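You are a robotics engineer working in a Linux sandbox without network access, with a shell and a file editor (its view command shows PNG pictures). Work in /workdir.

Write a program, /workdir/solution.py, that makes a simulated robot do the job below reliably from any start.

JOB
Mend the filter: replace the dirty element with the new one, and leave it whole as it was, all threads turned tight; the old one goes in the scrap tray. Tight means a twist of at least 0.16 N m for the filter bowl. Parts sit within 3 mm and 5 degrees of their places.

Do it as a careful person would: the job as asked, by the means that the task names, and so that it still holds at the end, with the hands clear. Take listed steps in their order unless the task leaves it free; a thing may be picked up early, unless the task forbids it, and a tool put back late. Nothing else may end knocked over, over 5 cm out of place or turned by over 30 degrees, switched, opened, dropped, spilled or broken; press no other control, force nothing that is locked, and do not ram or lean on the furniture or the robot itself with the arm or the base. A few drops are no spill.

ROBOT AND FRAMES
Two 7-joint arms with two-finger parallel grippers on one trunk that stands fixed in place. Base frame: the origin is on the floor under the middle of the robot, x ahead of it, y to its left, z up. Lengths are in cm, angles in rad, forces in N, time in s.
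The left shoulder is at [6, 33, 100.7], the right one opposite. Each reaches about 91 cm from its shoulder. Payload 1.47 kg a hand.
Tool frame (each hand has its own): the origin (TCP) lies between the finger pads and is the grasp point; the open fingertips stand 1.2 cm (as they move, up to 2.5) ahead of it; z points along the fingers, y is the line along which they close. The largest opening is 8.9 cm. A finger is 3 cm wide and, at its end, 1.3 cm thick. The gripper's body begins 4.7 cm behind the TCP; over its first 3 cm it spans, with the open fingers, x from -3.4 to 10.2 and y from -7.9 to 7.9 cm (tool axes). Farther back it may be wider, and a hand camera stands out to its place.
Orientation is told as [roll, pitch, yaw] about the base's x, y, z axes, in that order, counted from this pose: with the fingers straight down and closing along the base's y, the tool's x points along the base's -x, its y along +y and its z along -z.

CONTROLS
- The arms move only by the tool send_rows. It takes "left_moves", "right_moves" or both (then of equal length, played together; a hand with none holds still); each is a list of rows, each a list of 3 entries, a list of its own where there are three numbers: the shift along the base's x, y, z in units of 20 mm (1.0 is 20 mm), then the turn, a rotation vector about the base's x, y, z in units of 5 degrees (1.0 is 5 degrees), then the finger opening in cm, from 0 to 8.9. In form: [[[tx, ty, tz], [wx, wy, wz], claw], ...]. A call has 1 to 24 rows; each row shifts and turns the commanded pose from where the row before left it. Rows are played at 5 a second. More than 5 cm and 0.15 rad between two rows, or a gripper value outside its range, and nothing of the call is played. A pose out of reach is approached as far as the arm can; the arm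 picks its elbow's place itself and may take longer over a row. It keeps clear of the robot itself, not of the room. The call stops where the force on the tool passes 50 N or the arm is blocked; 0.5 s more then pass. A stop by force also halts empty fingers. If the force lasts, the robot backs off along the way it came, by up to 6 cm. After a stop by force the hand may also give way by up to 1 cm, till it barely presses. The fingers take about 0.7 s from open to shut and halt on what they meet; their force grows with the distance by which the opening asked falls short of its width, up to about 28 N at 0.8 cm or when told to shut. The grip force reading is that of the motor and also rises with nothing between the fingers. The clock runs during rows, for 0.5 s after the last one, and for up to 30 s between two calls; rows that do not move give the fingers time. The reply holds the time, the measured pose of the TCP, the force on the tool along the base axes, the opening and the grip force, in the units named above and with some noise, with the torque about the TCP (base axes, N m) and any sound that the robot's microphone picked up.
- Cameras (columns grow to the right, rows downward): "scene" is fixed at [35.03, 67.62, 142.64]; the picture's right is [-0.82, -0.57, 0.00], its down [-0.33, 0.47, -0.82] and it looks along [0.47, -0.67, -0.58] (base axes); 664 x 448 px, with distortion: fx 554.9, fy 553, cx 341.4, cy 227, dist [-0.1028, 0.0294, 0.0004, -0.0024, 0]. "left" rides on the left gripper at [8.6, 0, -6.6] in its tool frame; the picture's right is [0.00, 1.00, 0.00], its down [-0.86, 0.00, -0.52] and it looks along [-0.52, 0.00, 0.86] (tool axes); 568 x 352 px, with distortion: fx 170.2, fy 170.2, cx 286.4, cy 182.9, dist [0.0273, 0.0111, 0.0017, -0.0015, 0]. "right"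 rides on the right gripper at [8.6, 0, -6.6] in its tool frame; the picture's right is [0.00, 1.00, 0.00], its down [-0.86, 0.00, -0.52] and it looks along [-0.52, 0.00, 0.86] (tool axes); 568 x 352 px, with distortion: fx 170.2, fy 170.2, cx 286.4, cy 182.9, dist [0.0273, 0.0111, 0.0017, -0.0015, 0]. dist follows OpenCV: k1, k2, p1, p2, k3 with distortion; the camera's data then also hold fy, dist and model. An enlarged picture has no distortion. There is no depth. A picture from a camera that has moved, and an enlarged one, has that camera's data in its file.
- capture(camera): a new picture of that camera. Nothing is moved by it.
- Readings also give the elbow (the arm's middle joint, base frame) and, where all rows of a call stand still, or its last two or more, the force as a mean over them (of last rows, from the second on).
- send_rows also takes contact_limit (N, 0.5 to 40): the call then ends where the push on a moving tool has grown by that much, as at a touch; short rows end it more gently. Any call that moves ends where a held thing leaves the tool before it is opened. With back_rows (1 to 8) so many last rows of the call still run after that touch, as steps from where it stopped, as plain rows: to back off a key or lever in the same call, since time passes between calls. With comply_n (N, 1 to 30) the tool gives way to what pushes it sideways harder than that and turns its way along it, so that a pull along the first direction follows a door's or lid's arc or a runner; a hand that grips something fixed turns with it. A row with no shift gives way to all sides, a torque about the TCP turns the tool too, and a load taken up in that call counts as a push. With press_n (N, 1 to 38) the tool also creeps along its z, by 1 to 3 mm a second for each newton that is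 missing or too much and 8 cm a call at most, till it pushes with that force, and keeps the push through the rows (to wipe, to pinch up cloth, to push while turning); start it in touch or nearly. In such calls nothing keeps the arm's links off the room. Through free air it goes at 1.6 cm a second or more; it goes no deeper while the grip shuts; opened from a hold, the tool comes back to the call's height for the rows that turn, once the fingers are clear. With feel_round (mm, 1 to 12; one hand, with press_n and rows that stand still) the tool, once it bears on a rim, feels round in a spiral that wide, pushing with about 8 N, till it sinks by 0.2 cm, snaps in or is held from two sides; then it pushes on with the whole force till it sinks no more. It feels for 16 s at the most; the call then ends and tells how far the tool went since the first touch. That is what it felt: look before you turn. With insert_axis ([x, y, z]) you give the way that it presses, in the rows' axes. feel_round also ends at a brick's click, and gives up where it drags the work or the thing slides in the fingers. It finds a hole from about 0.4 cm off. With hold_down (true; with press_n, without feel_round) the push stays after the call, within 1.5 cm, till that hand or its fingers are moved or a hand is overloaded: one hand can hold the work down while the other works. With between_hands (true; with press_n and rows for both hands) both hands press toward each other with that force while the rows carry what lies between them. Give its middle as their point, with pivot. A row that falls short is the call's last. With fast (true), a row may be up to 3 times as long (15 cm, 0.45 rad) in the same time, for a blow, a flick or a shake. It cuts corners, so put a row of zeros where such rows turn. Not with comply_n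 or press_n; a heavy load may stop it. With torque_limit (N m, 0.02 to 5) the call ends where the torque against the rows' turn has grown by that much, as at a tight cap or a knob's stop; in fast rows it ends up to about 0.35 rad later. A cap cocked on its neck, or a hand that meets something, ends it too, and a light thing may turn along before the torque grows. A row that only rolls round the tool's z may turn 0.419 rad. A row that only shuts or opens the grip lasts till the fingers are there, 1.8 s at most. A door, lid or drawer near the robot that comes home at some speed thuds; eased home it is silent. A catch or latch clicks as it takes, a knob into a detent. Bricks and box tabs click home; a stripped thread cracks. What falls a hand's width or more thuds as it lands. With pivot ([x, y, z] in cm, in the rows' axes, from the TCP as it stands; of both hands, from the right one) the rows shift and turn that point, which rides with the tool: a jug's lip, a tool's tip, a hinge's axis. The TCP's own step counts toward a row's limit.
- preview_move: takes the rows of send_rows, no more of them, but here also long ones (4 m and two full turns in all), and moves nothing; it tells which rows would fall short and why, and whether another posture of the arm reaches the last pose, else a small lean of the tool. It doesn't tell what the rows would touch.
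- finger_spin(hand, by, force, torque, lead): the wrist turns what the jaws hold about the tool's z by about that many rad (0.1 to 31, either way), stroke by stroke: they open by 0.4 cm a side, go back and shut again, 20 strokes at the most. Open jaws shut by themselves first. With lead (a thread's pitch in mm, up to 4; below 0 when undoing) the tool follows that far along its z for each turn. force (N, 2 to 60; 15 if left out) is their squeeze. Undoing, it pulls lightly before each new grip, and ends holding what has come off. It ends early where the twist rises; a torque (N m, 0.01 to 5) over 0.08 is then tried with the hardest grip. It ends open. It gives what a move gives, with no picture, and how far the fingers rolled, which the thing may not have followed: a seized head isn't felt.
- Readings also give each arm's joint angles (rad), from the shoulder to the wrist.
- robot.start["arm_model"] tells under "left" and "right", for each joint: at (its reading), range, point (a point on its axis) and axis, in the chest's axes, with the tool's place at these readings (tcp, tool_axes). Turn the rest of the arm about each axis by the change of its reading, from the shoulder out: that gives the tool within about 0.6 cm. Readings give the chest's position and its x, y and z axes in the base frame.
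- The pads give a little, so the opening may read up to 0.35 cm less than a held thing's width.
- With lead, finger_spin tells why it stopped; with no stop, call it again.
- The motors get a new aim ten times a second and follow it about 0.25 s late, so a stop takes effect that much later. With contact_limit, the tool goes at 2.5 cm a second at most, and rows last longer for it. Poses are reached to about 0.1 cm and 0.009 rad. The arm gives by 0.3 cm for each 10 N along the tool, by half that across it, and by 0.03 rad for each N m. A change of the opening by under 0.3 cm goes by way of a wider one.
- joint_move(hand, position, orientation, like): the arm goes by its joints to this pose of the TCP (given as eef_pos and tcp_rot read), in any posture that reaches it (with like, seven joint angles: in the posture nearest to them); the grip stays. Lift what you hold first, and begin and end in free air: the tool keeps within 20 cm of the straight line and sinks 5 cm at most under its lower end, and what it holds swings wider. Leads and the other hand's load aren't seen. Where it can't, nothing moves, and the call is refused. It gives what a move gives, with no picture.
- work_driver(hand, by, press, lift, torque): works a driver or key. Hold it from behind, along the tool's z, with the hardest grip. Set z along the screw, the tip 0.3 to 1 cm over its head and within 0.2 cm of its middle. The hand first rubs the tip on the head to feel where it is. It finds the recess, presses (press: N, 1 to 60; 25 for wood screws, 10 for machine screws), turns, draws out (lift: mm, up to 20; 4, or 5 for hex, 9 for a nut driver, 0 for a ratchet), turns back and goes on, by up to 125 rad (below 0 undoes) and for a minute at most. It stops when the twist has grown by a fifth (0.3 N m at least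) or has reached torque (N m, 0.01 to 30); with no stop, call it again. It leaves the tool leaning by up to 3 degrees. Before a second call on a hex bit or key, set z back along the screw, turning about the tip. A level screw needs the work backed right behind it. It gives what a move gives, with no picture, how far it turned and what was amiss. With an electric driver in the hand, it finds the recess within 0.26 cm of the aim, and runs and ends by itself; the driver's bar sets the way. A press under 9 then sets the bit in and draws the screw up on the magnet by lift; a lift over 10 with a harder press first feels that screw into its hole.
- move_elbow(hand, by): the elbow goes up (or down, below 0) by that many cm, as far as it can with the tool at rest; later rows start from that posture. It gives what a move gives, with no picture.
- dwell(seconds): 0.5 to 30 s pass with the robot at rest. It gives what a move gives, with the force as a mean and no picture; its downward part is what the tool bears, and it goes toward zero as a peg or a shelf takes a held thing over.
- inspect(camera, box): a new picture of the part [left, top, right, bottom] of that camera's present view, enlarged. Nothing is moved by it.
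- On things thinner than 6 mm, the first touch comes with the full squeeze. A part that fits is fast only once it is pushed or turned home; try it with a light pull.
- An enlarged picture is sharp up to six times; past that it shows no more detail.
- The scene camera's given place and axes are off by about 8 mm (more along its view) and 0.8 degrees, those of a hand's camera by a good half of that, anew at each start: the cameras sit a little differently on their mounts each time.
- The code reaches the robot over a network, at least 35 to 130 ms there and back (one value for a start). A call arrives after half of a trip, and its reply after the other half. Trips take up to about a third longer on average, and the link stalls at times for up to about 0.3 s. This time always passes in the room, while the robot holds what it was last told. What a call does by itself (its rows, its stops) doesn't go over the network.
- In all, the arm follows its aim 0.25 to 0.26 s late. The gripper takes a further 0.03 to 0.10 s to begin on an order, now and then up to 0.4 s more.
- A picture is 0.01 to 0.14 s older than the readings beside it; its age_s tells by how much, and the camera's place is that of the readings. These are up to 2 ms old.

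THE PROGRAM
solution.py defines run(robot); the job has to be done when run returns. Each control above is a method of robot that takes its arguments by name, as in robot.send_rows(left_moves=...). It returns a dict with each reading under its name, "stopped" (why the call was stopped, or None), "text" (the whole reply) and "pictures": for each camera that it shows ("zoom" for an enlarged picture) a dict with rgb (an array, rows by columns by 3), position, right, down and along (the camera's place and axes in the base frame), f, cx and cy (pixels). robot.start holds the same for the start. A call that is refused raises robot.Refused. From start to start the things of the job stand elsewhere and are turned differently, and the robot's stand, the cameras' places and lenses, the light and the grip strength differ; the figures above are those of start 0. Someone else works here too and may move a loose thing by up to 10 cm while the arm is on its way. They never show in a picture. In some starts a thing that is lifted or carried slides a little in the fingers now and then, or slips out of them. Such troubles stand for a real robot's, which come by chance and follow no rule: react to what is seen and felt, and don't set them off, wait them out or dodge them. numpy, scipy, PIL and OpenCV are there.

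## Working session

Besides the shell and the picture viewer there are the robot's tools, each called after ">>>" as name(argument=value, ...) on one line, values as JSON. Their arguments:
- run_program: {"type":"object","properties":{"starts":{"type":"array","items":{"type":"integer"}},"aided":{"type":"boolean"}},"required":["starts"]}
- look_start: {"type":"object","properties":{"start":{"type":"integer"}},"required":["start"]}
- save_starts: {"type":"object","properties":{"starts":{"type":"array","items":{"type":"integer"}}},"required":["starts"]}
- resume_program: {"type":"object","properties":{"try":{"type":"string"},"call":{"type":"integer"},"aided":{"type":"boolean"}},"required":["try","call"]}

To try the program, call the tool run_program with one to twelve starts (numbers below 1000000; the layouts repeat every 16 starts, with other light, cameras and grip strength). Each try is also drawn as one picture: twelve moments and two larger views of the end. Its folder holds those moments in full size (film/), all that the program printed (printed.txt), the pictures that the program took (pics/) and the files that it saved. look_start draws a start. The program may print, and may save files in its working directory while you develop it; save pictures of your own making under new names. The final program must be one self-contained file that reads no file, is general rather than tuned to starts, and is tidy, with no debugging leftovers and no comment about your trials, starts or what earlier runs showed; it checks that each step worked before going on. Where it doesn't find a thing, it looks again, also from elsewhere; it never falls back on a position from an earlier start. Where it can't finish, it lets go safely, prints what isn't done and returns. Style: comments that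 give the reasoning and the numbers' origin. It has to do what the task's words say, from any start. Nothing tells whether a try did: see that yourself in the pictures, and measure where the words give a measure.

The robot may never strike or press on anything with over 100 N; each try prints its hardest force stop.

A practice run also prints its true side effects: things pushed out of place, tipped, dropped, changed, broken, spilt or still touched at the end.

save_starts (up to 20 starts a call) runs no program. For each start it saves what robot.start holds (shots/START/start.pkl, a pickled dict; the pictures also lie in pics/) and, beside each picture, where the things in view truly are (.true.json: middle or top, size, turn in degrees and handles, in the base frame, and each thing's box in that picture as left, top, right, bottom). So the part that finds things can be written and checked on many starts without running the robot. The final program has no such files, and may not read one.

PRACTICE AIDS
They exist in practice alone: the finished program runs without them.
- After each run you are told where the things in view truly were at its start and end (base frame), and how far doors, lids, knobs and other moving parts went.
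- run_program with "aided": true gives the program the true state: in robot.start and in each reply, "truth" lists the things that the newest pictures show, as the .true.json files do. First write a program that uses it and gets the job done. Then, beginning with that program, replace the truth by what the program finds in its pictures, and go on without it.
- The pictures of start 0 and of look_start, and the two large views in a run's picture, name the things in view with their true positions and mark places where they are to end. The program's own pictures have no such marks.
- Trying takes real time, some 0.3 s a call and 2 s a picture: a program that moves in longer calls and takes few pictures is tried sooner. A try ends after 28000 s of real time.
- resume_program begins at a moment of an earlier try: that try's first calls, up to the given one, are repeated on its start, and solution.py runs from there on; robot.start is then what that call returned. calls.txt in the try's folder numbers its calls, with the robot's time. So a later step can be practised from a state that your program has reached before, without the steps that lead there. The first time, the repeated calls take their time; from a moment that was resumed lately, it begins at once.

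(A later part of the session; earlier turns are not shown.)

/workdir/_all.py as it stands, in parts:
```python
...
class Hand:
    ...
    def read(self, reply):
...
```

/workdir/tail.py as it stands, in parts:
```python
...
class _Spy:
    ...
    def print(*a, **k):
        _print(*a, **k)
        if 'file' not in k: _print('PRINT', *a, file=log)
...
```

>>> run_program(starts=[16,17,18,19,21,22,24,28,29,30,31,37], aided=true)

```text
start 16: the program ran to its end; ended at 622 s after 572 calls; force stops 0; side effects: filter bowl on the floor; picture: runs/038_start16/film.png
truly, at the start (base frame, cm): element middle [72.9, 20.5, 76.5], turned 51.0 degrees; filter bowl middle [68.5, 4.0, 83.0], turned -90.0 degrees; dirty element middle [68.5, 4.0, 82.0], turned -90.0 degrees; filter scrap top [62.3, -18.3, 74.4], turned -122.0 degrees; scrap tray middle [62.3, -18.3, 75.7], turned -122.0 degrees
truly, at the end (base frame, cm): element middle [68.5, 3.9, 82.0], turned 28.0 degrees; dirty element middle [62.2, -18.3, 76.9], turned -118.0 degrees; filter scrap top [62.3, -18.3, 74.4], turned -122.0 degrees; scrap tray middle [62.3, -18.3, 75.7], turned -122.0 degrees
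done: find the parts
toppled toward 125
laid [55.   9.4 76.7] 27
the bowl has left the fingers
done: take the bowl off
done: put the dirty element in the scrap tray
done: fit the new element
the bowl has left the fingers
stopped, as the bowl was not found. Not done: screw the bowl on tight

start 17: the program ran to its end; ended at 456 s after 323 calls; force stops 0; side effects: none; picture: runs/038_start17/film.png
truly, at the start (base frame, cm): element middle [69.8, 25.3, 76.5], turned -150.0 degrees; filter bowl middle [68.5, 14.0, 83.0], turned -90.0 degrees; dirty element middle [68.5, 14.0, 82.0], turned -90.0 degrees; filter scrap top [61.0, -12.1, 74.4], turned -73.0 degrees; scrap tray middle [61.0, -12.1, 75.7], turned -73.0 degrees
truly, at the end (base frame, cm): element middle [68.6, 14.0, 82.0], turned -105.0 degrees; filter bowl middle [68.5, 14.0, 83.0], turned -88.0 degrees; dirty element middle [61.1, -12.2, 76.9], turned -158.0 degrees; filter scrap top [61.1, -12.1, 74.4], turned -73.0 degrees; scrap tray middle [61.1, -12.1, 75.7], turned -73.0 degrees
done: find the parts
the bowl has left the fingers
toppled toward 88
laid [55.7  7.5 76.7] -35
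done: take the bowl off
done: put the dirty element in the scrap tray
done: fit the new element
the bowl's last steps took 0.23 N m
done: screw the bowl on tight

start 18: the program ran to its end; ended at 501 s after 345 calls; force stops 0; side effects: none; picture: runs/038_start18/film.png
truly, at the start (base frame, cm): element middle [55.7, 18.1, 76.5], turned 82.0 degrees; filter bowl middle [68.5, 4.0, 83.0], turned -90.0 degrees; dirty element middle [68.5, 4.0, 82.0], turned -90.0 degrees; filter scrap top [60.8, -19.1, 74.4], turned -61.0 degrees
truly, at the end (base frame, cm): element middle [68.5, 4.0, 82.0], turned 68.0 degrees; filter bowl middle [68.5, 4.0, 83.0], turned -90.0 degrees; dirty element middle [60.6, -19.3, 76.9], turned 135.0 degrees; filter scrap top [60.8, -19.1, 74.4], turned -61.0 degrees; scrap tray middle [60.8, -19.1, 75.7], turned -61.0 degrees
done: find the parts
toppled toward 80
laid [70.6 18.8 76.7] 16
done: take the bowl off
done: put the dirty element in the scrap tray
done: fit the new element
the bowl's last steps took 0.23 N m
done: screw the bowl on tight

start 19: the program ran to its end; ended at 493 s after 327 calls; force stops 0; side effects: none; picture: runs/038_start19/film.png
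truly, at the start (base frame, cm): element middle [74.7, 17.4, 76.5], turned -155.0 degrees; filter bowl middle [68.5, 9.0, 83.0], turned -90.0 degrees; dirty element middle [68.5, 9.0, 82.0], turned -90.0 degrees; filter scrap top [67.0, -20.7, 74.4], turned -95.0 degrees; plastic cup middle [35.0, 83.0, 90.8], turned -81.0 degrees; plastic cup middle [22.0, 83.0, 90.8], turned -90.0 degrees; cup stack middle [35.0, 83.0, 87.7], turned -81.0 degrees; cup stack middle [22.0, 83.0, 87.7], turned -90.0 degrees; scrap tray middle [67.0, -20.7, 75.7], turned -95.0 degrees; plastic cup middle [35.0, 96.0, 90.8], turned -63.0 degrees; plastic cup middle [22.0, 96.0, 90.8], turned -72.0 degrees; cup stack middle [35.0, 96.0, 87.7], turned -63.0 degrees; cup stack middle [22.0, 96.0, 87.7], turned -72.0 degrees
truly, at the end (base frame, cm): element middle [68.5, 8.9, 82.0], turned -170.0 degrees; filter bowl middle [68.5, 9.0, 83.0], turned -92.0 degrees; dirty element middle [67.2, -20.7, 76.9], turned -135.0 degrees; filter scrap top [67.0, -20.7, 74.4], turned -95.0 degrees; scrap tray middle [67.0, -20.7, 75.7], turned -95.0 degrees
done: find the parts
toppled toward 144
laid [58.9 30.3 76.7] -36
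done: take the bowl off
done: put the dirty element in the scrap tray
done: fit the new element
the bowl's last steps took 0.24 N m
done: screw the bowl on tight

start 21: the program ran to its end; ended at 560 s after 389 calls; force stops 0; side effects: none; picture: runs/038_start21/film.png
truly, at the start (base frame, cm): element middle [73.5, 13.4, 76.5], turned -32.0 degrees; filter bowl middle [68.5, 4.0, 83.0], turned -90.0 degrees; dirty element middle [68.5, 4.0, 82.0], turned -90.0 degrees; filter scrap top [61.1, -13.6, 74.4], turned -110.0 degrees; scrap tray middle [61.1, -13.6, 75.7], turned -110.0 degrees
truly, at the end (base frame, cm): element middle [68.6, 4.0, 82.0], turned -95.0 degrees; filter bowl middle [68.5, 4.0, 83.0], turned -91.0 degrees; dirty element middle [61.3, -13.5, 76.9], turned 74.0 degrees; filter scrap top [61.1, -13.6, 74.4], turned -110.0 degrees; scrap tray middle [61.1, -13.6, 75.7], turned -110.0 degrees
done: find the parts
toppled toward 94
laid [53.4  4.8 76.7] 41
done: take the bowl off
done: put the dirty element in the scrap tray
the left hand did not get where it was sent
done: fit the new element
the bowl has left the fingers
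the bowl's last steps took 0.23 N m
done: screw the bowl on tight

start 22: the program ran to its end; ended at 484 s after 331 calls; force stops 0; side effects: none; picture: runs/038_start22/film.png
truly, at the start (base frame, cm): element middle [70.6, 14.0, 76.5], turned 18.0 degrees; filter bowl middle [68.5, 4.0, 83.0], turned -90.0 degrees; dirty element middle [68.5, 4.0, 82.0], turned -90.0 degrees; filter scrap top [61.9, -14.6, 74.4], turned -113.0 degrees; scrap tray middle [61.9, -14.6, 75.7], turned -113.0 degrees
truly, at the end (base frame, cm): element middle [68.4, 4.0, 82.0], turned 1.0 degrees; filter bowl middle [68.5, 4.0, 83.0], turned -87.0 degrees; dirty element middle [62.1, -14.7, 76.9], turned -75.0 degrees; filter scrap top [61.9, -14.6, 74.4], turned -113.0 degrees; scrap tray middle [61.9, -14.6, 75.7], turned -113.0 degrees
done: find the parts
toppled toward 66
laid [56.9 17.  76.7] -15
done: take the bowl off
done: put the dirty element in the scrap tray
done: fit the new element
the bowl's last steps took 0.21 N m
done: screw the bowl on tight

start 24: the program ran to its end; ended at 516 s after 352 calls; force stops 0; side effects: none; picture: runs/038_start24/film.png
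truly, at the start (base frame, cm): element middle [59.4, 19.7, 76.5], turned -43.0 degrees; filter bowl middle [68.5, 9.0, 83.0], turned -90.0 degrees; dirty element middle [68.5, 9.0, 82.0], turned -90.0 degrees; filter scrap top [67.2, -14.3, 74.4], turned -60.0 degrees; scrap tray middle [67.2, -14.3, 75.7], turned -60.0 degrees
truly, at the end (base frame, cm): element middle [68.5, 9.0, 82.0], turned -58.0 degrees; filter bowl middle [68.5, 9.0, 83.0], turned -87.0 degrees; dirty element middle [67.7, -14.3, 76.9], turned -105.0 degrees; filter scrap top [67.2, -14.3, 74.4], turned -60.0 degrees; scrap tray middle [67.2, -14.3, 75.7], turned -60.0 degrees
done: find the parts
toppled toward 105
laid [68.7 26.4 76.7] -37
done: take the bowl off
done: put the dirty element in the scrap tray
done: fit the new element
the bowl's last steps took 0.24 N m
done: screw the bowl on tight

start 28: the program ran to its end; ended at 530 s after 354 calls; force stops 0; side effects: none; picture: runs/038_start28/film.png
truly, at the start (base frame, cm): element middle [59.3, 27.4, 76.5], turned 110.0 degrees; filter bowl middle [68.5, 14.0, 83.0], turned -90.0 degrees; dirty element middle [68.5, 14.0, 82.0], turned -90.0 degrees; filter scrap top [70.4, -9.6, 74.4], turned -77.0 degrees
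truly, at the end (base frame, cm): element middle [68.5, 14.1, 82.0], turned -174.0 degrees; filter bowl middle [68.5, 14.0, 83.0], turned -89.0 degrees; dirty element middle [70.8, -9.4, 76.9], turned -119.0 degrees; filter scrap top [70.4, -9.6, 74.4], turned -77.0 degrees
done: find the parts
toppled toward -141
laid [54.8 15.5 76.9] 19
done: take the bowl off
done: put the dirty element in the scrap tray
done: fit the new element
the bowl's last steps took 0.22 N m
done: screw the bowl on tight

start 29: the program ran to its end; ended at 528 s after 364 calls; force stops 0; side effects: none; picture: runs/038_start29/film.png
truly, at the start (base frame, cm): element middle [56.5, 19.2, 76.5], turned -44.0 degrees; filter bowl middle [68.5, 9.0, 83.0], turned -90.0 degrees; dirty element middle [68.5, 9.0, 82.0], turned -90.0 degrees; filter scrap top [69.1, -21.9, 74.4], turned -89.0 degrees; scrap tray middle [69.1, -21.9, 75.7], turned -89.0 degrees
truly, at the end (base frame, cm): element middle [68.5, 9.0, 82.0], turned -58.0 degrees; filter bowl middle [68.5, 9.0, 83.0], turned 90.0 degrees; dirty element middle [69.1, -21.9, 76.9], turned -135.0 degrees; filter scrap top [69.2, -21.9, 74.4], turned -89.0 degrees; scrap tray middle [69.2, -21.9, 75.7], turned -89.0 degrees
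done: find the parts
toppled toward -169
laid [57.3  6.1 76.7] -6
done: take the bowl off
done: put the dirty element in the scrap tray
done: fit the new element
the bowl's last steps took 0.22 N m
done: screw the bowl on tight

start 30: the program ran to its end; ended at 651 s after 491 calls; force stops 0; side effects: none; picture: runs/038_start30/film.png
truly, at the start (base frame, cm): element middle [65.1, 22.5, 76.5], turned -65.0 degrees; filter bowl middle [68.5, 4.0, 83.0], turned -90.0 degrees; dirty element middle [68.5, 4.0, 82.0], turned -90.0 degrees; filter scrap top [63.1, -25.6, 74.4], turned -88.0 degrees; scrap tray middle [63.1, -25.6, 75.7], turned -88.0 degrees
truly, at the end (base frame, cm): element middle [68.6, 4.0, 82.0], turned -79.0 degrees; filter bowl middle [68.5, 4.0, 83.0], turned -91.0 degrees; dirty element middle [63.3, -25.4, 76.9], turned -120.0 degrees; filter scrap top [63.1, -25.6, 74.4], turned -88.0 degrees; scrap tray middle [63.1, -25.6, 75.7], turned -88.0 degrees
done: find the parts
toppled toward 166
laid [58.5 -6.1 76.7] -14
the bowl has left the fingers
the bowl has left the fingers
done: take the bowl off
done: put the dirty element in the scrap tray
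done: fit the new element
the bowl's last steps took 0.22 N m
done: screw the bowl on tight

start 31: the program ran to its end; ended at 576 s after 365 calls; force stops 0; side effects: none; picture: runs/038_start31/film.png
truly, at the start (base frame, cm): element middle [69.7, 20.8, 76.5], turned -23.0 degrees; filter bowl middle [68.5, -1.0, 83.0], turned -90.0 degrees; dirty element middle [68.5, -1.0, 82.0], turned -90.0 degrees; filter scrap top [60.6, -24.3, 74.4], turned -120.0 degrees; plastic cup middle [35.0, 73.0, 90.8], turned -81.0 degrees; cup stack middle [35.0, 73.0, 87.7], turned -81.0 degrees; plastic cup middle [35.0, 86.0, 90.8], turned -63.0 degrees; duct tape middle [55.0, 80.0, 82.4], turned 0.0 degrees; cup stack middle [35.0, 86.0, 87.7], turned -63.0 degrees
truly, at the end (base frame, cm): element middle [68.5, -0.9, 82.0], turned -39.0 degrees; filter bowl middle [68.5, -1.0, 83.0], turned -91.0 degrees; dirty element middle [60.8, -24.4, 76.9], turned -30.0 degrees; filter scrap top [60.6, -24.3, 74.4], turned -120.0 degrees; scrap tray middle [60.6, -24.3, 75.7], turned -120.0 degrees
done: find the parts
toppled toward -166
laid [58.  -3.9 76.8] 5
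done: take the bowl off
done: put the dirty element in the scrap tray
done: fit the new element
the bowl's last steps took 0.23 N m
done: screw the bowl on tight

start 37: the program ran to its end; ended at 500 s after 353 calls; force stops 0; side effects: none; picture: runs/038_start37/film.png
truly, at the start (base frame, cm): element middle [73.5, 13.4, 76.5], turned -32.0 degrees; filter bowl middle [68.5, 4.0, 83.0], turned -90.0 degrees; dirty element middle [68.5, 4.0, 82.0], turned -90.0 degrees; filter scrap top [61.1, -13.6, 74.4], turned -110.0 degrees; scrap tray middle [61.1, -13.6, 75.7], turned -110.0 degrees
truly, at the end (base frame, cm): element middle [68.5, 3.9, 82.0], turned -45.0 degrees; filter bowl middle [68.5, 4.0, 83.0], turned -89.0 degrees; dirty element middle [61.2, -13.5, 76.9], turned -121.0 degrees; filter scrap top [61.1, -13.6, 74.4], turned -110.0 degrees; scrap tray middle [61.1, -13.6, 75.7], turned -110.0 degrees
done: find the parts
toppled toward 111
laid [70.4 25.3 76.7] -47
done: take the bowl off
done: put the dirty element in the scrap tray
done: fit the new element
the bowl's last steps took 0.22 N m
done: screw the bowl on tight
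```

```bash
cd /workdir && python3 sumr.py 'runs/038*' | cut -c1-900; cat ctx.sh; ./ctx.sh runs/038_start16 "left the fingers" 2 30 12 260
```

```text
038_start16 spots 231 miss 195 lowest hit 0.55 top miss 0.49 load [0.84, 0.94, 0.28, 0.4, 0.17, 0.99, 0.79] slid [] q0 2.4 q6 2.80 F 6 Tz 0.07 ['117:_topple/probe the force on the tool changed ', 'toppled toward 125', '151:_lay/probe the force on the tool changed ', 'laid [55.   9.4 76.7] 27', 'the bowl has left the fingers', '347:travel/move the held thing left the tool; ', 'the bowl has left the fingers', '349:>> heard: thud', 'stopped, as the bowl was not found. Not done: screw the bowl on tight']
038_start17 spots 34 miss 1 lowest hit 0.65 top miss 0.06 load [0.91, 0.92, 0.97, 0.7] slid [] q0 1.1 q6 2.79 F 4 Tz 0.26 ['the bowl has left the fingers', '119:_topple/probe the force on the tool changed ', 'toppled toward 88', '156:_lay/probe the force on the tool changed ', 'laid [55.7  7.5 76.7] -35']
038_start18 spots 35 miss 0 lowest hit 0.60 top miss 0.00 load [0.76, 0.91, 0.74, 0.79, 0.83, 0.68] slid [[-0.0, -0.0, 0.3], [-0.2, -0.0, 0.5]] q0 0.9 q6 2.75 F 7 Tz 0.32 ['116:_topple/probe the force on the tool changed ', 'toppled toward 80', '149:_lay/probe the force on the tool changed ', 'laid [70.6 18.8 76.7] 16']
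038_start19 spots 32 miss 0 lowest hit 0.55 top miss 0.00 load [0.7, 0.47, 0.55, 0.2, 1.0, 0.93, 0.89] slid [] q0 1.1 q6 2.75 F 7 Tz 0.33 ['117:_topple/probe the force on the tool changed ', 'toppled toward 144', '154:_lay/probe the force on the tool changed ', 'laid [58.9 30.3 76.7] -36']
038_start21 spots 43 miss 4 lowest hit 0.62 top miss 0.38 load [0.74, 0.92, 0.87, 0.95, 0.98, 0.92, 0.74] slid [[0.0, -0.0, 2.1]] q0 1.1 q6 2.75 F 17 Tz 0.31 ['118:_topple/probe the force on the tool changed ', 'toppled toward 94', '153:_lay/probe the force on the tool changed ', 'laid [53.4  4.8 76.7] 41', '255:>> the left tool went since the first touch: [0.03', 'the left hand did not get where it was sent', '281:travel/move the held thing left the tool; ', 'the bowl has left the fingers']
038_start22 spots 34 miss 1 lowest hit 0.57 top miss 0.37 load [0.8, 0.88, 0.98, 0.96, 0.78] slid [] q0 1.1 q6 2.75 F 11 Tz 0.27 ['114:_topple/probe the force on the tool changed ', 'toppled toward 66', '149:_lay/probe the force on the tool changed ', 'laid [56.9 17.  76.7] -15']
038_start24 spots 35 miss 0 lowest hit 0.65 top miss 0.00 load [0.58, 0.58, 0.99, 0.91, 0.99, 0.8] slid [] q0 1.2 q6 2.75 F 6 Tz 0.29 ['117:_topple/probe the force on the tool changed ', 'toppled toward 105', '153:_lay/probe the force on the tool changed ', 'laid [68.7 26.4 76.7] -37']
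038_start28 spots 35 miss 0 lowest hit 0.65 top miss 0.00 load [0.75, 0.73, 0.79, 0.84, 1.0, 0.48, 0.7] slid [[-0.2, 0.1, 0.3]] q0 2.4 q6 2.83 F 5 Tz 0.25 ['117:_topple/probe the force on the tool changed ', 'toppled toward -141', '157:_lay/probe the force on the tool changed ', 'laid [54.8 15.5 76.9] 19']
038_start29 spots 35 miss 0 lowest hit 0.60 top miss 0.00 load [0.82, 0.6, 0.95, 0.98, 0.92, 0.86, 0.71] slid [] q0 2.4 q6 2.77 F 7 Tz 0.26 ['117:_topple/probe the force on the tool changed ', 'toppled toward -169', '161:_lay/probe the force on the tool changed ', 'laid [57.3  6.1 76.7] -6', '286:carry/put it sank and bears again, or is']
038_start30 spots 80 miss 34 lowest hit 0.65 top miss 0.46 load [0.79, 0.65, 0.26, 0.09, 0.09, 0.78, 0.93, 0.93, 0.94, 0.61] slid [[-2.3, -3.9, 5.9], [-2.5, -4.6, 5.9], [-2.7, -5.3, 5.9], [-0.1, 0.0, 0.3]] q0 2.3 q6 2.95 F 8 Tz 0.29 ['117:_topple/probe the force on the tool changed ', 'toppled toward 166', '150:_lay/probe the force on the tool changed ', 'laid [58.5 -6.1 76.7] -14', '201:travel/move the held thing left the tool; ', 'the bowl has left the fingers', 'the bowl has left the fingers']
038_start31 spots 35 miss 0 lowest hit 0.62 top miss 0.00 load [0.81, 0.6, 0.97, 0.8, 0.99, 0.87] slid [[-0.1, 0.0, 0.3]] q0 2.4 q6 2.77 F 15 Tz 0.27 ['124:_topple/probe the force on the tool changed ', 'toppled toward -166', '167:_lay/probe the force on the tool changed ', 'laid [58.  -3.9 76.8] 5']
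038_start37 spots 35 miss 0 lowest hit 0.62 top miss 0.00 load [0.82, 0.47, 0.2, 0.19, 0.73, 0.83, 0.96, 0.57] slid [[0.1, -0.1, 0.3]] q0 1.5 q6 2.75 F 5 Tz 0.28 ['116:_topple/probe the force on the tool changed ', 'toppled toward 111', '151:_lay/probe the force on the tool changed ', 'laid [70.4 25.3 76.7] -47']
#!/bin/bash
# ctx.sh DIR pattern nth before after [width] : context, without low-share fits
n=$(grep -n -- "$2" $1/log.txt | sed -n ${3}p | cut -d: -f1)
(sed -n "1,${n}p" $1/log.txt | grep -v "share 0\.[0-3]" | tail -$4; sed -n "$((n+1)),\$p" $1/log.txt | grep -v "share 0\.[0-3]" | head -$5) | sed -e 's/stopped in row \([0-9]*\) (\(left\|right\) hand): /r\1 /' -e 's/the force on the tool changed by as much as was asked.*/touch/' -e 's/, /,/g' -e 's/ Tz \S* / /' -e 's/approached as far as the arm can//' -e 's/the commanded pose is now the measured one//'| cut -c1-${6:-230}
309 416.2 l take/grip/probe 11 [76.86,21.78,77.43] [-0.002,-0.004,0.269] F [0.5,-0.5,0.5] w 4.91 q [0.169,0.03,1.218,-2.726]  
   FIT 111 spot new element left share 0.99 [76.9,21.76,76.59] tilt 0.0 err [0.0,0.16,0.09] (0,43.0) 
313 419.4 l grip/grip/set_fingers 3 [76.88,21.78,77.47] [-0.002,-0.005,0.269] F [0.3,0.1,-1.9] w 3.1 q [0.169,0.03,1.216,-2.726]  
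314 420.9 l take/grip/probe 4 [76.91,21.78,79.5] [-0.002,-0.005,0.269] F [0.4,0.1,-0.2] w 3.1 q [0.168,0.028,1.257,-2.724]  
315 422.8 l hover/travel/move 4 [76.75,21.9,88.42] [-0.014,-0.028,0.269] F [-0.4,0.1,-0.2] w 3.1 q [0.161,0.016,1.395,-2.723]  
316 425.2 l hover/travel/move 9 [68.3,4.24,88.42] [0.0,-0.009,0.012] F [0.9,0.4,0.3] w 3.1 q [0.443,0.01,1.271,-2.7]  
317 426.1 l hover/travel/move 1 [68.38,4.26,86.95] [-0.002,-0.008,0.014] F [0.0,0.5,-0.1] w 3.1 q [0.442,0.01,1.236,-2.7]  
   FIT 113 check_load new element left share 0.79 [68.35,4.32,86.02] tilt 0.4 err [-0.05,0.02,0.12] (0,28.0) 
      INHAND true [-0.02,0.05,0.95] was [-0.01,-0.0,0.88] tool tilt 0.4
321 428.4 l carry/put/move 1 [68.44,4.18,86.85] [0.0,-0.007,0.014] F [-0.4,-0.4,0.3] w 3.1 q [0.442,0.01,1.239,-2.7]  
322 429.6 l carry/put/probe 3 [68.51,4.19,85.68] [0.0,-0.007,0.014] F [0.4,0.2,-0.1] w 3.1 q [0.44,0.009,1.215,-2.698]  
323 430.8 l carry/put/creep_to 3 [68.46,3.92,85.67] [0.0,-0.007,0.014] F [0.2,0.7,-0.7] w 3.1 q [0.443,0.007,1.216,-2.695]  
324 434.2 l carry/put/probe 22 [68.5,3.92,82.95] [0.0,-0.007,0.014] F [-0.1,0.9,1.6] w 3.1 q [0.44,0.002,1.159,-2.693] STOP r13 touch
325 435.6 l put/let_go/set_fingers 3 [68.5,3.92,82.95] [0.0,-0.007,0.014] F [-0.5,-0.3,-0.7] w 4.9 q [0.44,0.002,1.159,-2.693]  
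326 436.8 l put/let_go/move 2 [68.52,4.06,88.06] [0.002,-0.005,0.014] F [0.0,0.6,-0.2] w 4.9 q [0.433,-0.005,1.281,-2.691]  
   FIT 115 spot new element left share 0.92 [68.48,3.99,82.07] tilt 0.1 err [-0.02,0.09,0.07] (0,28.0) 
PRINT done: fit the new element
   FIT 117 spot new element left share 0.91 [68.49,3.99,82.08] tilt 0.1 err [-0.01,0.09,0.08] (0,28.0) 
333 442.4 l take/grip/set_fingers 3 [68.5,4.08,88.07] [0.002,-0.004,0.014] F [0.4,-0.1,-0.4] w 7.21 q [0.433,-0.005,1.283,-2.691]  
334 447.4 l grip/travel/move 22 [60.52,14.95,88.34] [-0.002,0.003,-3.142] F [0.3,0.6,0.5] w 7.21 q [0.813,0.309,1.023,0.12]  
335 448.3 l grip/travel/move 1 [60.46,14.85,86.31] [0.0,0.005,-3.142] F [-0.2,0.0,0.0] w 7.21 q [0.833,0.347,0.977,0.098]  
   FIT 119 spot bowl left share 0.92 [60.72,15.04,78.61] tilt 0.0 err [0.02,0.04,0.11] (0,3.0) 
339 450.6 l grip/travel/move 1 [60.43,14.88,86.47] [0.0,0.005,3.142] F [-0.5,0.0,0.7] w 7.21 q [0.833,0.346,0.981,0.098]  
340 451.4 l grip/travel/move 1 [60.58,14.89,86.38] [0.0,0.005,3.142] F [-0.7,0.4,-0.7] w 7.21 q [0.829,0.347,0.983,0.096]  
341 455.1 l take/grip/probe 15 [60.6,14.97,79.43] [0.0,0.005,-3.142] F [0.2,-0.6,0.2] w 7.21 q [0.782,0.415,0.838,0.052]  
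   FIT 121 spot bowl left share 0.91 [60.76,15.01,78.62] tilt 0.0 err [0.06,0.01,0.12] (0,3.0) 
345 458.2 l grip/grip/set_fingers 3 [60.6,14.97,79.42] [0.0,0.005,3.142] F [0.2,0.2,0.3] w 5.18 q [0.782,0.415,0.838,0.052]  
346 459.6 l take/grip/probe 4 [60.67,14.87,81.44] [0.0,0.005,3.142] F [0.5,-0.5,0.1] w 5.18 q [0.791,0.391,0.878,0.07]  
347 462.6 l hover/travel/move 6 [60.46,15.01,93.88] [0.0,0.009,-3.142] F [0.0,-0.5,0.8] w 0.03 q [0.843,0.274,1.145,0.141] STOP r6 the held thing left the tool;  
PRINT the bowl has left the fingers
348 464.0 l persist/recover/set_fingers 3 [60.46,15.01,93.87] [0.0,0.009,-3.142] F [-0.9,-0.7,-0.2] w 1.0 q [0.843,0.274,1.145,0.141]  
349 467.8 l persist/recover/rise_clear 8 [60.37,15.08,101.84] [0.0,0.009,-3.142] F [-0.6,0.3,0.1] w 1.0 q [0.822,0.229,1.351,0.175]  >> heard: thud
350 469.7 l persist/recover/set_fingers 3 [60.37,15.08,101.82] [0.0,0.009,-3.142] F [-0.3,0.1,0.0] w 8.89 q [0.822,0.229,1.351,0.173]  
   FIT 128 spot bowl left share 0.41 [73.18,-3.35,76.45] tilt 85.1 err [102.98,-157.15,73.75] (90,164.0) 
   FIT 130 spot bowl left share 0.44 [49.05,38.27,76.58] tilt 90.0 err [79.75,-115.73,73.88] (90,-10.0) 
   FIT 142 spot bowl left share 0.40 [73.18,-3.36,76.45] tilt 84.9 err [103.98,-157.36,73.75] (90,-11.0) 
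   FIT 144 spot bowl left share 0.45 [48.77,37.86,76.66] tilt 90.0 err [79.57,-116.14,73.96] (90,-11.0) 
381 487.7 l find/travel/move 22 [60.62,14.98,101.91] [-0.002,0.0,0.077] F [-0.4,0.0,0.4] w 8.89 q [0.466,0.066,1.351,-2.787]  
382 488.7 l find/travel/move 2 [60.61,14.99,94.11] [-0.002,0.0,0.08] F [-0.1,-0.8,1.3] w 8.89 q [0.499,0.091,1.141,-2.801]  
397 496.1 l find/travel/move 2 [60.71,15.02,101.59] [-0.002,0.0,0.08] F [-0.2,0.3,-1.0] w 8.89 q [0.482,0.073,1.34,-2.789]  
398 500.8 l find/travel/move 20 [60.59,15.18,101.62] [-0.002,0.002,2.826] F [0.8,-0.2,0.8] w 8.89 q [0.789,0.222,1.356,-0.14]  
399 501.8 l find/travel/move 2 [60.61,15.0,93.99] [0.0,0.002,2.822] F [-0.1,1.0,-0.1] w 8.89 q [0.785,0.246,1.155,-0.159]  
```

View /workdir/runs/038_start16/film.png

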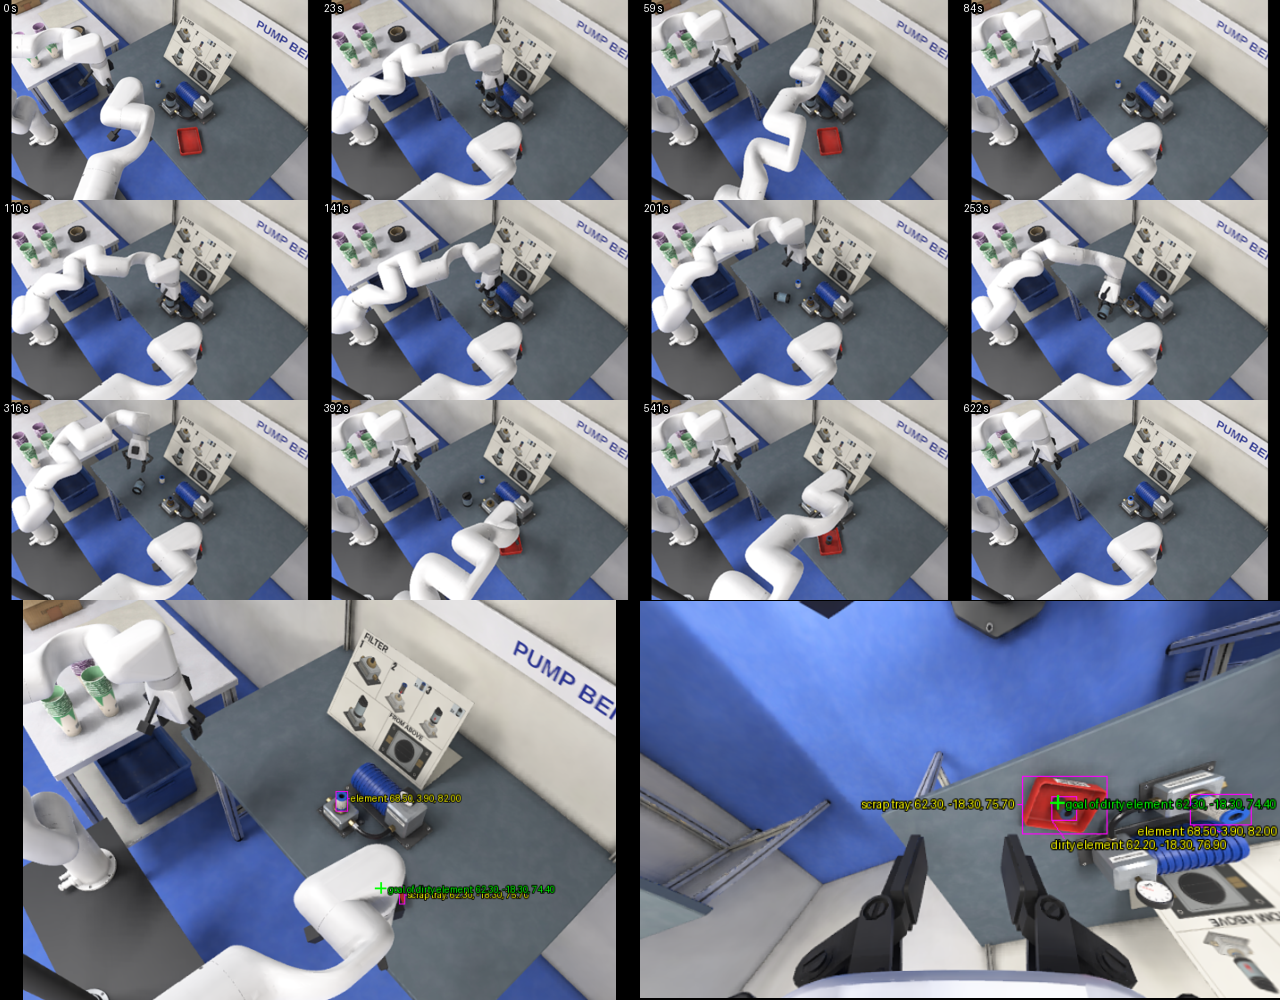

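```bash
cd /workdir && cat fault.py | head -60; cat fpar.py; ls runs | sed 's/_start.*//' | uniq -c | tr '\n' ' '; echo; grep -c "left the fingers" runs/*/printed.txt | grep -v ":0" | tr '\n' ' '; echo; grep -l "not found" runs/*/printed.txt | tr '\n' ' '
```

```text
# ======== development: forced drops ========
import traceback as _tb
_F = {}
def FAULT(spy, name, k):
    if not _F:
        rng = np.random.default_rng(int(spy.start['pictures']['scene']['rgb'].astype(np.int64).sum()) + SEED)
        steps = rng.choice(['take_bowl_off', 'scrap_old_element', 'fit_new_element', 'put_bowl_on'], NDROP, replace=False, p=PD)
        _F.update(plan={s: int(rng.integers(1, 22)) for s in steps}, rng=rng)
        print('FAULTS', _F['plan'], file=spy.log)
    if name != 'send_rows' or not spy.job or not spy.job.active or not spy.job.active.load: return
    st = [f.name for f in _tb.extract_stack()]
    step = next((s for s in st if s in ('take_bowl_off', 'scrap_old_element', 'fit_new_element', 'put_bowl_on')), None)
    if step not in _F['plan'] or 'put' not in st or 'press_n' in k: return
    hand = spy.job.active; key = hand.side + '_moves'; rows = [list(r) for r in k[key]]
    if _F['plan'][step] >= len(rows):
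        _F['plan'][step] -= len(rows); return
    i = min(_F['plan'].pop(step), 19)
    rows = rows[:i + 2]; rows += [[[0, 0, 0], [0, 0, 0], 0.0]] * (i + 5 - len(rows))
    rows = [[r[0], r[1], hand.width + 0.8 if i <= j < i + 2 else 0.0] for j, r in enumerate(rows)]
    print('DROP', step, 'row', i, 'of', len(k[key]), st[-4:-2], file=spy.log)
    return {key: rows[:24]}
SEED=2;NDROP=2;PD=[0,.5,.5,0]
      1 002       1 003       1 004       1 005       1 006       1 007       1 008       1 009       1 010       1 011       4 012      12 013       1 014       2 015       8 016       6 017      12 018      12 019      12 020      12 021       1 022      12 023      12 024       8 025       8 026      12 027      12 028       4 029       1 030       1 031       1 032       1 033      12 034      12 035       1 036      12 037      12 038 
runs/018_start35/printed.txt:1 runs/018_start39/printed.txt:1 runs/018_start40/printed.txt:1 runs/019_start35/printed.txt:1 runs/019_start48/printed.txt:1 runs/020_start32/printed.txt:1 runs/020_start33/printed.txt:1 runs/020_start34/printed.txt:1 runs/020_start35/printed.txt:1 runs/020_start36/printed.txt:2 runs/020_start37/printed.txt:2 runs/020_start38/printed.txt:1 runs/020_start39/printed.txt:1 runs/020_start43/printed.txt:2 runs/020_start45/printed.txt:1 runs/020_start46/printed.txt:1 runs/020_start47/printed.txt:2 runs/021_start32/printed.txt:1 runs/021_start33/printed.txt:2 runs/021_start34/printed.txt:2 runs/021_start35/printed.txt:1 runs/021_start36/printed.txt:2 runs/021_start37/printed.txt:2 runs/021_start38/printed.txt:1 runs/021_start39/printed.txt:1 runs/021_start43/printed.txt:3 runs/021_start45/printed.txt:1 runs/021_start46/printed.txt:1 runs/021_start47/printed.txt:1 runs/023_start16/printed.txt:2 runs/023_start32/printed.txt:3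 runs/023_start33/printed.txt:2 runs/023_start38/printed.txt:2 runs/023_start40/printed.txt:4 runs/023_start41/printed.txt:2 runs/023_start42/printed.txt:2 runs/023_start44/printed.txt:2 runs/023_start46/printed.txt:1 runs/023_start47/printed.txt:1 runs/023_start48/printed.txt:2 runs/023_start49/printed.txt:1 runs/024_start16/printed.txt:3 runs/024_start17/printed.txt:3 runs/024_start18/printed.txt:2 runs/024_start19/printed.txt:1 runs/024_start20/printed.txt:3 runs/024_start21/printed.txt:1 runs/024_start22/printed.txt:2 runs/024_start23/printed.txt:2 runs/024_start24/printed.txt:2 runs/024_start25/printed.txt:3 runs/024_start26/printed.txt:1 runs/024_start27/printed.txt:1 runs/025_start22/printed.txt:2 runs/025_start23/printed.txt:2 runs/025_start26/printed.txt:2 runs/025_start27/printed.txt:1 runs/025_start28/printed.txt:3 runs/025_start29/printed.txt:2 runs/025_start30/printed.txt:3 runs/025_start31/printed.txt:3 runs/026_start22/printed.txt:2 runs/026_start25/printed.txt:3 runs/026_start26/printed.txt:3 runs/026_start34/printed.txt:2 runs/026_start35/printed.txt:3 runs/026_start36/printed.txt:3 runs/026_start37/printed.txt:3 runs/026_start48/printed.txt:1 runs/027_start32/printed.txt:2 runs/027_start33/printed.txt:2 runs/027_start34/printed.txt:2 runs/027_start35/printed.txt:3 runs/027_start38/printed.txt:1 runs/027_start39/printed.txt:2 runs/027_start40/printed.txt:1 runs/027_start41/printed.txt:1 runs/027_start42/printed.txt:1 runs/027_start43/printed.txt:2 runs/027_start44/printed.txt:2 runs/027_start45/printed.txt:2 runs/028_start53/printed.txt:3 runs/028_start55/printed.txt:2 runs/035_start17/printed.txt:1 runs/035_start23/printed.txt:1 runs/035_start25/printed.txt:1 runs/038_start16/printed.txt:2 runs/038_start17/printed.txt:1 runs/038_start21/printed.txt:1 runs/038_start30/printed.txt:2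 
runs/020_start33/printed.txt runs/020_start35/printed.txt runs/021_start39/printed.txt runs/021_start45/printed.txt runs/023_start40/printed.txt runs/023_start44/printed.txt runs/023_start46/printed.txt runs/023_start47/printed.txt runs/023_start49/printed.txt runs/024_start19/printed.txt runs/025_start27/printed.txt runs/025_start29/printed.txt runs/025_start31/printed.txt runs/026_start22/printed.txt runs/026_start26/printed.txt runs/026_start34/printed.txt runs/026_start37/printed.txt runs/026_start48/printed.txt runs/028_start55/printed.txt runs/035_start17/printed.txt runs/038_start16/printed.txt 
```

```bash
cd /workdir && cat > slips.py <<'E'
import glob,re,sys
# natural and forced losses: where the tool was, and where the part was found
for d in sorted(glob.glob('runs/0[123]*_start*')):
    try: L=open(d+'/log.txt').read().split('\n')
    except: continue
    for i,l in enumerate(L):
        m=re.match(r'PRINT the (bowl|new element|dirty element) has left',l)
        if not m: continue
        moves=[x for x in L[:i] if re.match(r'\d+ [\d.]+ \w ',x)]
        forced=any(x.startswith('DROP') for x in L[max(0,i-3):i])
        if len(sys.argv)>1 and m[1]!=sys.argv[1]: continue
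        def p(x): 
            mm=re.match(r'\d+ ([\d.]+) \w (\S+) (\d+) (\[.*?\]) (\[.*?\])',x); return mm[1],mm[2],mm[4],mm[5]
        a,b=p(moves[-2]),p(moves[-1])
        res=None
        for x in L[i:]:
            mm=re.match(r'\s+FIT \d+ spot '+m[1]+r' \w+ share ([\d.]+) (\[.*?\]) tilt \S+ err (\[.*?\]) \((\d+)',x)
            if mm:
                t=[round(u-v,1) for u,v in zip(eval(mm[2]),eval(mm[3]))]; res=(t,mm[4])
                if float(mm[1])>.5: break
                if t[2]<60: break
        print(d[5:],'F' if forced else 'N',m[1][:5],b[1][-22:],a[2],'->',b[2],b[3],'=>',res)
E
python3 slips.py bowl | grep " N "; echo; python3 slips.py bowl | grep " F " | cut -c1-200
```

```text
018_start35 N bowl carry/put/probe [56.42, 7.98, 86.56] -> [56.45, 7.95, 83.95] [0.0, -0.004, -1.635] => ([56.4, 8.0, 78.5], '0')
019_start35 N bowl put/travel/move [68.49, 8.93, 91.68] -> [56.54, 7.9, 91.95] [0.003, 0.0, 2.307] => ([45.8, -13.0, 2.7], '90')
021_start43 N bowl put/travel/move [59.75, -7.53, 79.17] -> [59.71, -7.57, 85.2] [0.003, 1.054, 2.429] => ([57.6, -5.8, 76.7], '90')
023_start32 N bowl travel/cross/move [68.35, 3.95, 91.73] -> [60.47, 14.94, 91.74] [-0.002, -0.005, -1.18] => ([50.6, 17.6, 76.6], '89')
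023_start40 N bowl carry/put/probe [57.47, 4.91, 86.33] -> [57.52, 4.88, 85.48] [-0.009, -0.007, -1.372] => ([54.5, 9.6, 76.7], '90')
025_start26 N bowl hover/travel/move [61.34, 1.92, 93.35] -> [61.48, 1.85, 85.31] [-0.004, 0.0, -1.314] => ([58.3, 0.7, 76.7], '90')
026_start26 N bowl carry/put/move [61.35, 2.02, 85.25] -> [61.32, 1.87, 85.04] [0.0, 0.003, -1.311] => ([58.5, 8.0, 76.7], '90')
035_start17 N bowl hover/travel/move [56.64, 7.49, 85.32] -> [58.21, 3.99, 85.39] [-0.293, -0.359, 0.768] => ([29.2, -12.2, 2.7], '90')
035_start25 N bowl hover/travel/move [60.65, 15.18, 81.15] -> [60.62, 15.18, 93.69] [0.004, 0.0, 2.88] => ([61.8, 19.7, 76.7], '90')
038_start16 N bowl carry/put/probe [59.86, 14.58, 85.18] -> [59.78, 14.59, 82.12] [0.001, -0.759, 0.519] => ([63.3, 26.4, 76.7], '90')
038_start16 N bowl hover/travel/move [60.67, 14.87, 81.44] -> [60.46, 15.01, 93.88] [0.0, 0.009, -3.142] => ([-12.1, 149.1, 2.7], '90')
038_start17 N bowl hover/travel/move [60.33, 2.89, 92.7] -> [60.49, 3.11, 85.3] [0.002, -0.005, -1.306] => ([56.8, 2.5, 78.5], '0')
038_start21 N bowl hover/travel/move [60.08, 14.96, 93.74] -> [65.08, 7.98, 93.63] [-0.005, -0.007, -2.197] => ([62.1, 13.5, 78.5], '0')
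038_start30 N bowl hover/travel/move [60.01, -6.96, 84.93] -> [60.05, -7.0, 85.1] [-0.787, -0.004, 1.824] => ([61.9, 11.8, 76.7], '90')
038_start30 N bowl carry/put/probe [62.95, -6.32, 82.7] -> [62.97, -6.33, 82.59] [0.002, 0.003, 0.263] => ([65.1, -12.2, 76.7], '90')

020_start32 F bowl put/travel/move [68.49, 3.9, 91.84] -> [62.61, 15.88, 91.92] [-0.002, -0.002, -1.18] => ([72.1, 19.7, 76.6], '91')
020_start33 F bowl put/travel/move [68.48, 14.0, 91.65] -> [63.1, 4.2, 91.75] [0.0, 0.002, -2.707] => ([72.1, 5.5, 77.8], '136')
020_start35 F bowl put/travel/move [68.32, 8.92, 91.87] -> [64.32, 19.76, 91.81] [0.0, -0.004, -1.157] => ([83.8, 20.2, 2.7], '90')
020_start38 F bowl put/travel/move [68.44, 4.01, 91.76] -> [63.98, 20.79, 91.96] [0.0, 0.0, -1.218] => ([64.8, 23.6, 76.7], '90')
020_start39 F bowl put/travel/move [68.62, 3.94, 91.8] -> [61.5, 16.08, 91.65] [0.0, -0.007, -1.169] => ([75.5, 34.8, 76.7], '90')
020_start43 F bowl put/travel/move [68.37, -1.24, 91.64] -> [59.36, -11.02, 91.78] [0.002, -0.007, -0.534] => ([59.6, -10.7, 78.5], '0')
020_start45 F bowl put/travel/move [68.47, 8.96, 91.7] -> [67.41, 22.09, 91.73] [0.0, 0.0, -1.11] => ([55.7, 1.1, 76.7], '90')
020_start46 F bowl put/travel/move [68.47, 4.09, 91.79] -> [61.92, -7.4, 91.88] [0.0, 0.0, -2.69] => ([59.9, -14.5, 76.7], '90')
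021_start32 F bowl put/travel/move [68.43, 3.87, 91.8] -> [60.44, 15.0, 91.79] [0.002, -0.002, -1.178] => ([73.5, 12.9, 78.5], '180')
021_start33 F bowl put/travel/move [68.46, 14.07, 91.82] -> [59.44, 4.05, 91.81] [-0.002, 0.001, -1.567] => ([56.1, 8.0, 76.7], '90')
021_start35 F bowl put/travel/move [68.45, 8.96, 91.81] -> [63.3, 0.02, 91.92] [0.0, 0.002, -2.541] => ([77.0, -33.1, 2.7], '90')
021_start38 F bowl put/travel/move [68.5, 4.03, 91.74] -> [59.51, 13.96, 91.79] [0.004, -0.002, -1.447] => ([56.3, 15.2, 76.7], '90')
021_start39 F bowl put/travel/move [68.52, 4.01, 91.78] -> [60.26, -6.72, 92.04] [0.003, -0.004, -1.45] => ([28.8, -8.3, 2.7], '90')
021_start43 F bowl put/travel/move [68.48, -1.13, 91.44] -> [60.42, -5.19, 91.29] [0.003, -0.007, -0.529] => ([63.2, -9.9, 76.7], '91')
021_start45 F bowl put/travel/move [68.43, 9.12, 91.91] -> [60.51, -2.02, 91.83] [0.004, 0.0, -1.368] => ([72.0, 1.2, 77.8], '137')
021_start46 F bowl put/travel/move [68.35, 4.24, 91.79] -> [61.71, -7.29, 91.69] [0.0, 0.001, -2.672] => ([61.7, -14.5, 76.7], '90')
021_start47 F bowl put/travel/move [68.46, -0.95, 91.73] -> [62.02, 8.01, 91.81] [0.002, 0.0, -0.318] => ([53.3, 16.6, 78.5], '180')
023_start16 F bowl travel/cross/move [68.38, 4.02, 91.8] -> [64.21, 9.75, 91.75] [0.003, -0.002, -1.316] => ([63.0, 33.4, 76.7], '90')
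023_start32 F bowl travel/cross/move [60.52, 14.71, 92.2] -> [63.7, 10.34, 92.26] [-0.002, 0.0, 2.271] => ([65.0, 12.0, 76.6], '90')
023_start33 F bowl travel/cross/move [68.49, 14.0, 91.74] -> [60.43, 3.12, 91.85] [-0.002, -0.005, -1.319] => ([56.8, -1.1, 76.6], '90')
023_start38 F bowl travel/cross/move [68.49, 4.05, 91.82] -> [59.55, 13.94, 91.86] [-0.002, -0.004, -1.434] => ([67.6, 12.6, 76.7], '90')
023_start40 F bowl travel/cross/move [57.49, 6.47, 92.07] -> [68.55, 8.93, 92.17] [0.005, 0.0, 2.293] => ([70.1, 9.9, 85.0], '32')
023_start41 F bowl travel/cross/move [60.52, 14.74, 92.16] -> [64.52, 9.31, 92.14] [-0.002, 0.0, 2.424] => ([56.6, 24.1, 76.7], '90')
023_start42 F bowl travel/cross/move [68.47, 13.87, 91.77] -> [60.34, 2.75, 91.95] [0.004, -0.002, -1.3] => ([57.7, -12.2, 76.6], '90')
023_start44 F bowl travel/cross/move [60.61, 3.04, 92.08] -> [67.37, 12.83, 92.0] [0.004, 0.007, 2.103] => ([72.5, -43.2, 76.7], '90')
023_start46 F bowl travel/cross/move [68.41, 4.24, 91.75] -> [64.8, -1.95, 91.61] [-0.002, -0.003, -1.695] => ([78.1, -11.9, 2.7], '90')
023_start47 F bowl travel/cross/move [68.47, -1.01, 91.65] -> [61.93, 8.06, 91.73] [-0.005, -0.003, -0.307] => ([56.6, 12.6, 2.7], '90')
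023_start48 F bowl travel/cross/move [68.47, 4.09, 91.92] -> [63.08, 11.47, 91.86] [-0.002, -0.005, -1.265] => ([58.8, 13.7, 76.7], '90')
023_start49 F bowl travel/cross/move [68.53, 13.87, 92.0] -> [63.74, 6.63, 91.97] [0.003, -0.002, -1.306] => ([53.0, 39.0, 2.7], '90')
024_start16 F bowl carry/put/probe [60.53, 14.89, 85.28] -> [60.54, 14.96, 84.43] [-0.005, 0.002, -1.194] => ([60.8, 14.5, 78.5], '0')
024_start16 F bowl carry/put/probe [68.61, 4.13, 92.34] -> [68.58, 4.03, 90.83] [-0.009, 0.007, 1.644] => ([68.5, 4.0, 83.6], '0')
024_start17 F bowl carry/put/move [68.52, 13.87, 92.43] -> [68.55, 13.92, 92.47] [-0.002, -0.004, 1.278] => ([61.6, 2.8, 78.5], '0')
024_start18 F bowl carry/put/probe [67.45, 16.88, 85.45] -> [67.56, 16.97, 83.95] [0.007, -0.009, -1.171] => ([67.8, 16.5, 78.5], '0')
024_start19 F bowl travel/cross/move [61.52, -3.13, 91.9] -> [61.48, -3.2, 87.49] [-0.002, 0.0, -2.16] => ([115.0, 29.2, 2.7], '90')
024_start20 F bowl travel/cross/move [68.44, 14.01, 85.82] -> [68.41, 14.07, 91.81] [0.001, 0.002, -1.283] => ([68.5, 14.0, 83.6], '0')
024_start20 F bowl travel/cross/move [58.44, 8.0, 81.36] -> [58.47, 7.85, 92.45] [-0.004, 0.001, 2.358] => ([54.3, 18.2, 76.7], '90')
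024_start22 F bowl carry/put/probe [59.56, 13.77, 85.37] -> [59.64, 13.86, 83.91] [0.003, -0.003, -1.426] => ([59.6, 13.7, 78.5], '0')
024_start23 F bowl travel/cross/move [68.38, 4.11, 91.75] -> [60.48, -7.01, 91.81] [0.005, 0.003, -1.441] => ([55.8, -6.2, 76.7], '90')
024_start24 F bowl travel/cross/move [68.47, 9.01, 91.75] -> [64.12, 7.42, 91.95] [0.0, -0.002, -1.353] => ([68.5, 9.0, 83.6], '0')
024_start24 F bowl carry/put/probe [68.7, 9.06, 91.87] -> [68.66, 9.06, 90.98] [-0.003, 0.01, 1.85] => ([68.5, 9.0, 83.6], '0')
024_start25 F bowl carry/put/probe [68.37, 4.05, 91.77] -> [68.33, 4.19, 89.38] [-0.005, 0.003, 2.273] => ([68.5, 4.0, 83.6], '0')
024_start27 F bowl travel/cross/move [68.4, -1.04, 91.79] -> [59.47, -11.09, 91.68] [0.003, 0.0, -0.541] => ([61.3, 3.1, 77.8], '139')
025_start22 F bowl carry/put/probe [59.63, 13.9, 85.27] -> [59.56, 13.87, 84.27] [0.0, -0.004, -1.438] => ([59.5, 14.2, 78.5], '0')
025_start23 F bowl hover/travel/move [68.5, 4.13, 85.81] -> [68.44, 4.09, 93.25] [0.0, 0.002, -1.419] => ([68.5, 4.0, 83.6], '0')
025_start27 F bowl hover/travel/move [68.37, -1.16, 93.1] -> [61.26, -9.44, 93.4] [0.002, -0.007, -0.527] => ([50.4, -55.0, 2.7], '90')
025_start28 F bowl hover/travel/move [60.5, 2.85, 81.32] -> [60.4, 2.76, 87.97] [0.0, 0.002, 2.616] => ([64.1, 1.2, 78.5], '0')
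025_start29 F bowl hover/travel/move [61.62, -3.0, 93.53] -> [61.54, -3.1, 85.49] [-0.002, 0.0, -1.36] => ([56.0, 2.3, 76.7], '90')
025_start29 F bowl hover/travel/move [61.95, -3.0, 81.36] -> [61.97, -3.08, 93.91] [-0.003, -0.003, 2.613] => ([42.0, 3.2, 2.7], '90')
025_start30 F bowl carry/put/probe [61.46, -7.97, 86.3] -> [61.41, -8.09, 84.41] [0.0, -0.003, -1.955] => ([62.0, -7.0, 78.5], '0')
025_start31 F bowl hover/travel/move [68.32, -0.92, 93.34] -> [64.42, 4.46, 93.35] [0.0, -0.005, -0.403] => ([55.5, 13.6, 78.5], '180')
025_start31 F bowl hover/travel/move [60.57, 10.16, 81.21] -> [60.5, 10.18, 93.88] [0.0, 0.003, 2.881] => ([12.8, 29.8, 2.7], '90')
026_start22 F bowl hover/travel/move [68.61, 17.63, 81.05] -> [68.59, 17.61, 93.8] [0.004, 0.003, -2.88] => ([86.6, 15.8, 76.7], '90')
026_start25 F bowl carry/put/probe [60.44, 14.95, 85.43] -> [61.0, 15.13, 85.43] [0.011, -0.005, -1.199] => ([60.0, 14.8, 78.5], '0')
026_start26 F bowl hover/travel/move [58.31, 8.7, 92.32] -> [63.38, 11.22, 92.27] [0.003, 0.0, 1.361] => ([38.2, 15.5, 2.7], '90')
026_start34 F bowl hover/travel/move [67.84, 17.23, 81.09] -> [67.74, 17.21, 89.83] [0.005, 0.009, -2.882] => ([19.2, 18.9, 2.6], '90')
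026_start35 F bowl carry/put/probe [61.47, -3.06, 84.92] -> [61.42, -3.24, 83.93] [-0.005, 0.004, -1.358] => ([61.1, -1.8, 78.5], '0')
026_start35 F bowl hover/travel/move [68.36, 8.8, 93.85] -> [68.45, 8.96, 92.37] [-0.003, 0.009, 2.321] => ([68.5, 9.0, 83.6], '0')
026_start36 F bowl carry/put/move [68.58, 13.87, 92.41] -> [68.49, 13.79, 92.43] [0.004, 0.012, 1.147] => ([68.5, 14.0, 83.6], '0')
026_start37 F bowl carry/put/probe [60.52, 14.99, 85.35] -> [60.44, 15.0, 84.39] [0.009, -0.002, -1.192] => ([59.8, 16.6, 78.5], '0')
026_start37 F bowl hover/travel/move [59.73, 16.65, 93.67] -> [64.63, 9.56, 93.65] [0.003, 0.002, 2.607] => ([36.8, -30.6, 2.7], '90')
026_start48 F bowl hover/travel/move [68.49, 3.98, 93.27] -> [65.82, 7.68, 93.3] [-0.002, -0.002, -1.349] => ([-1.7, 98.4, 2.7], '90')
```

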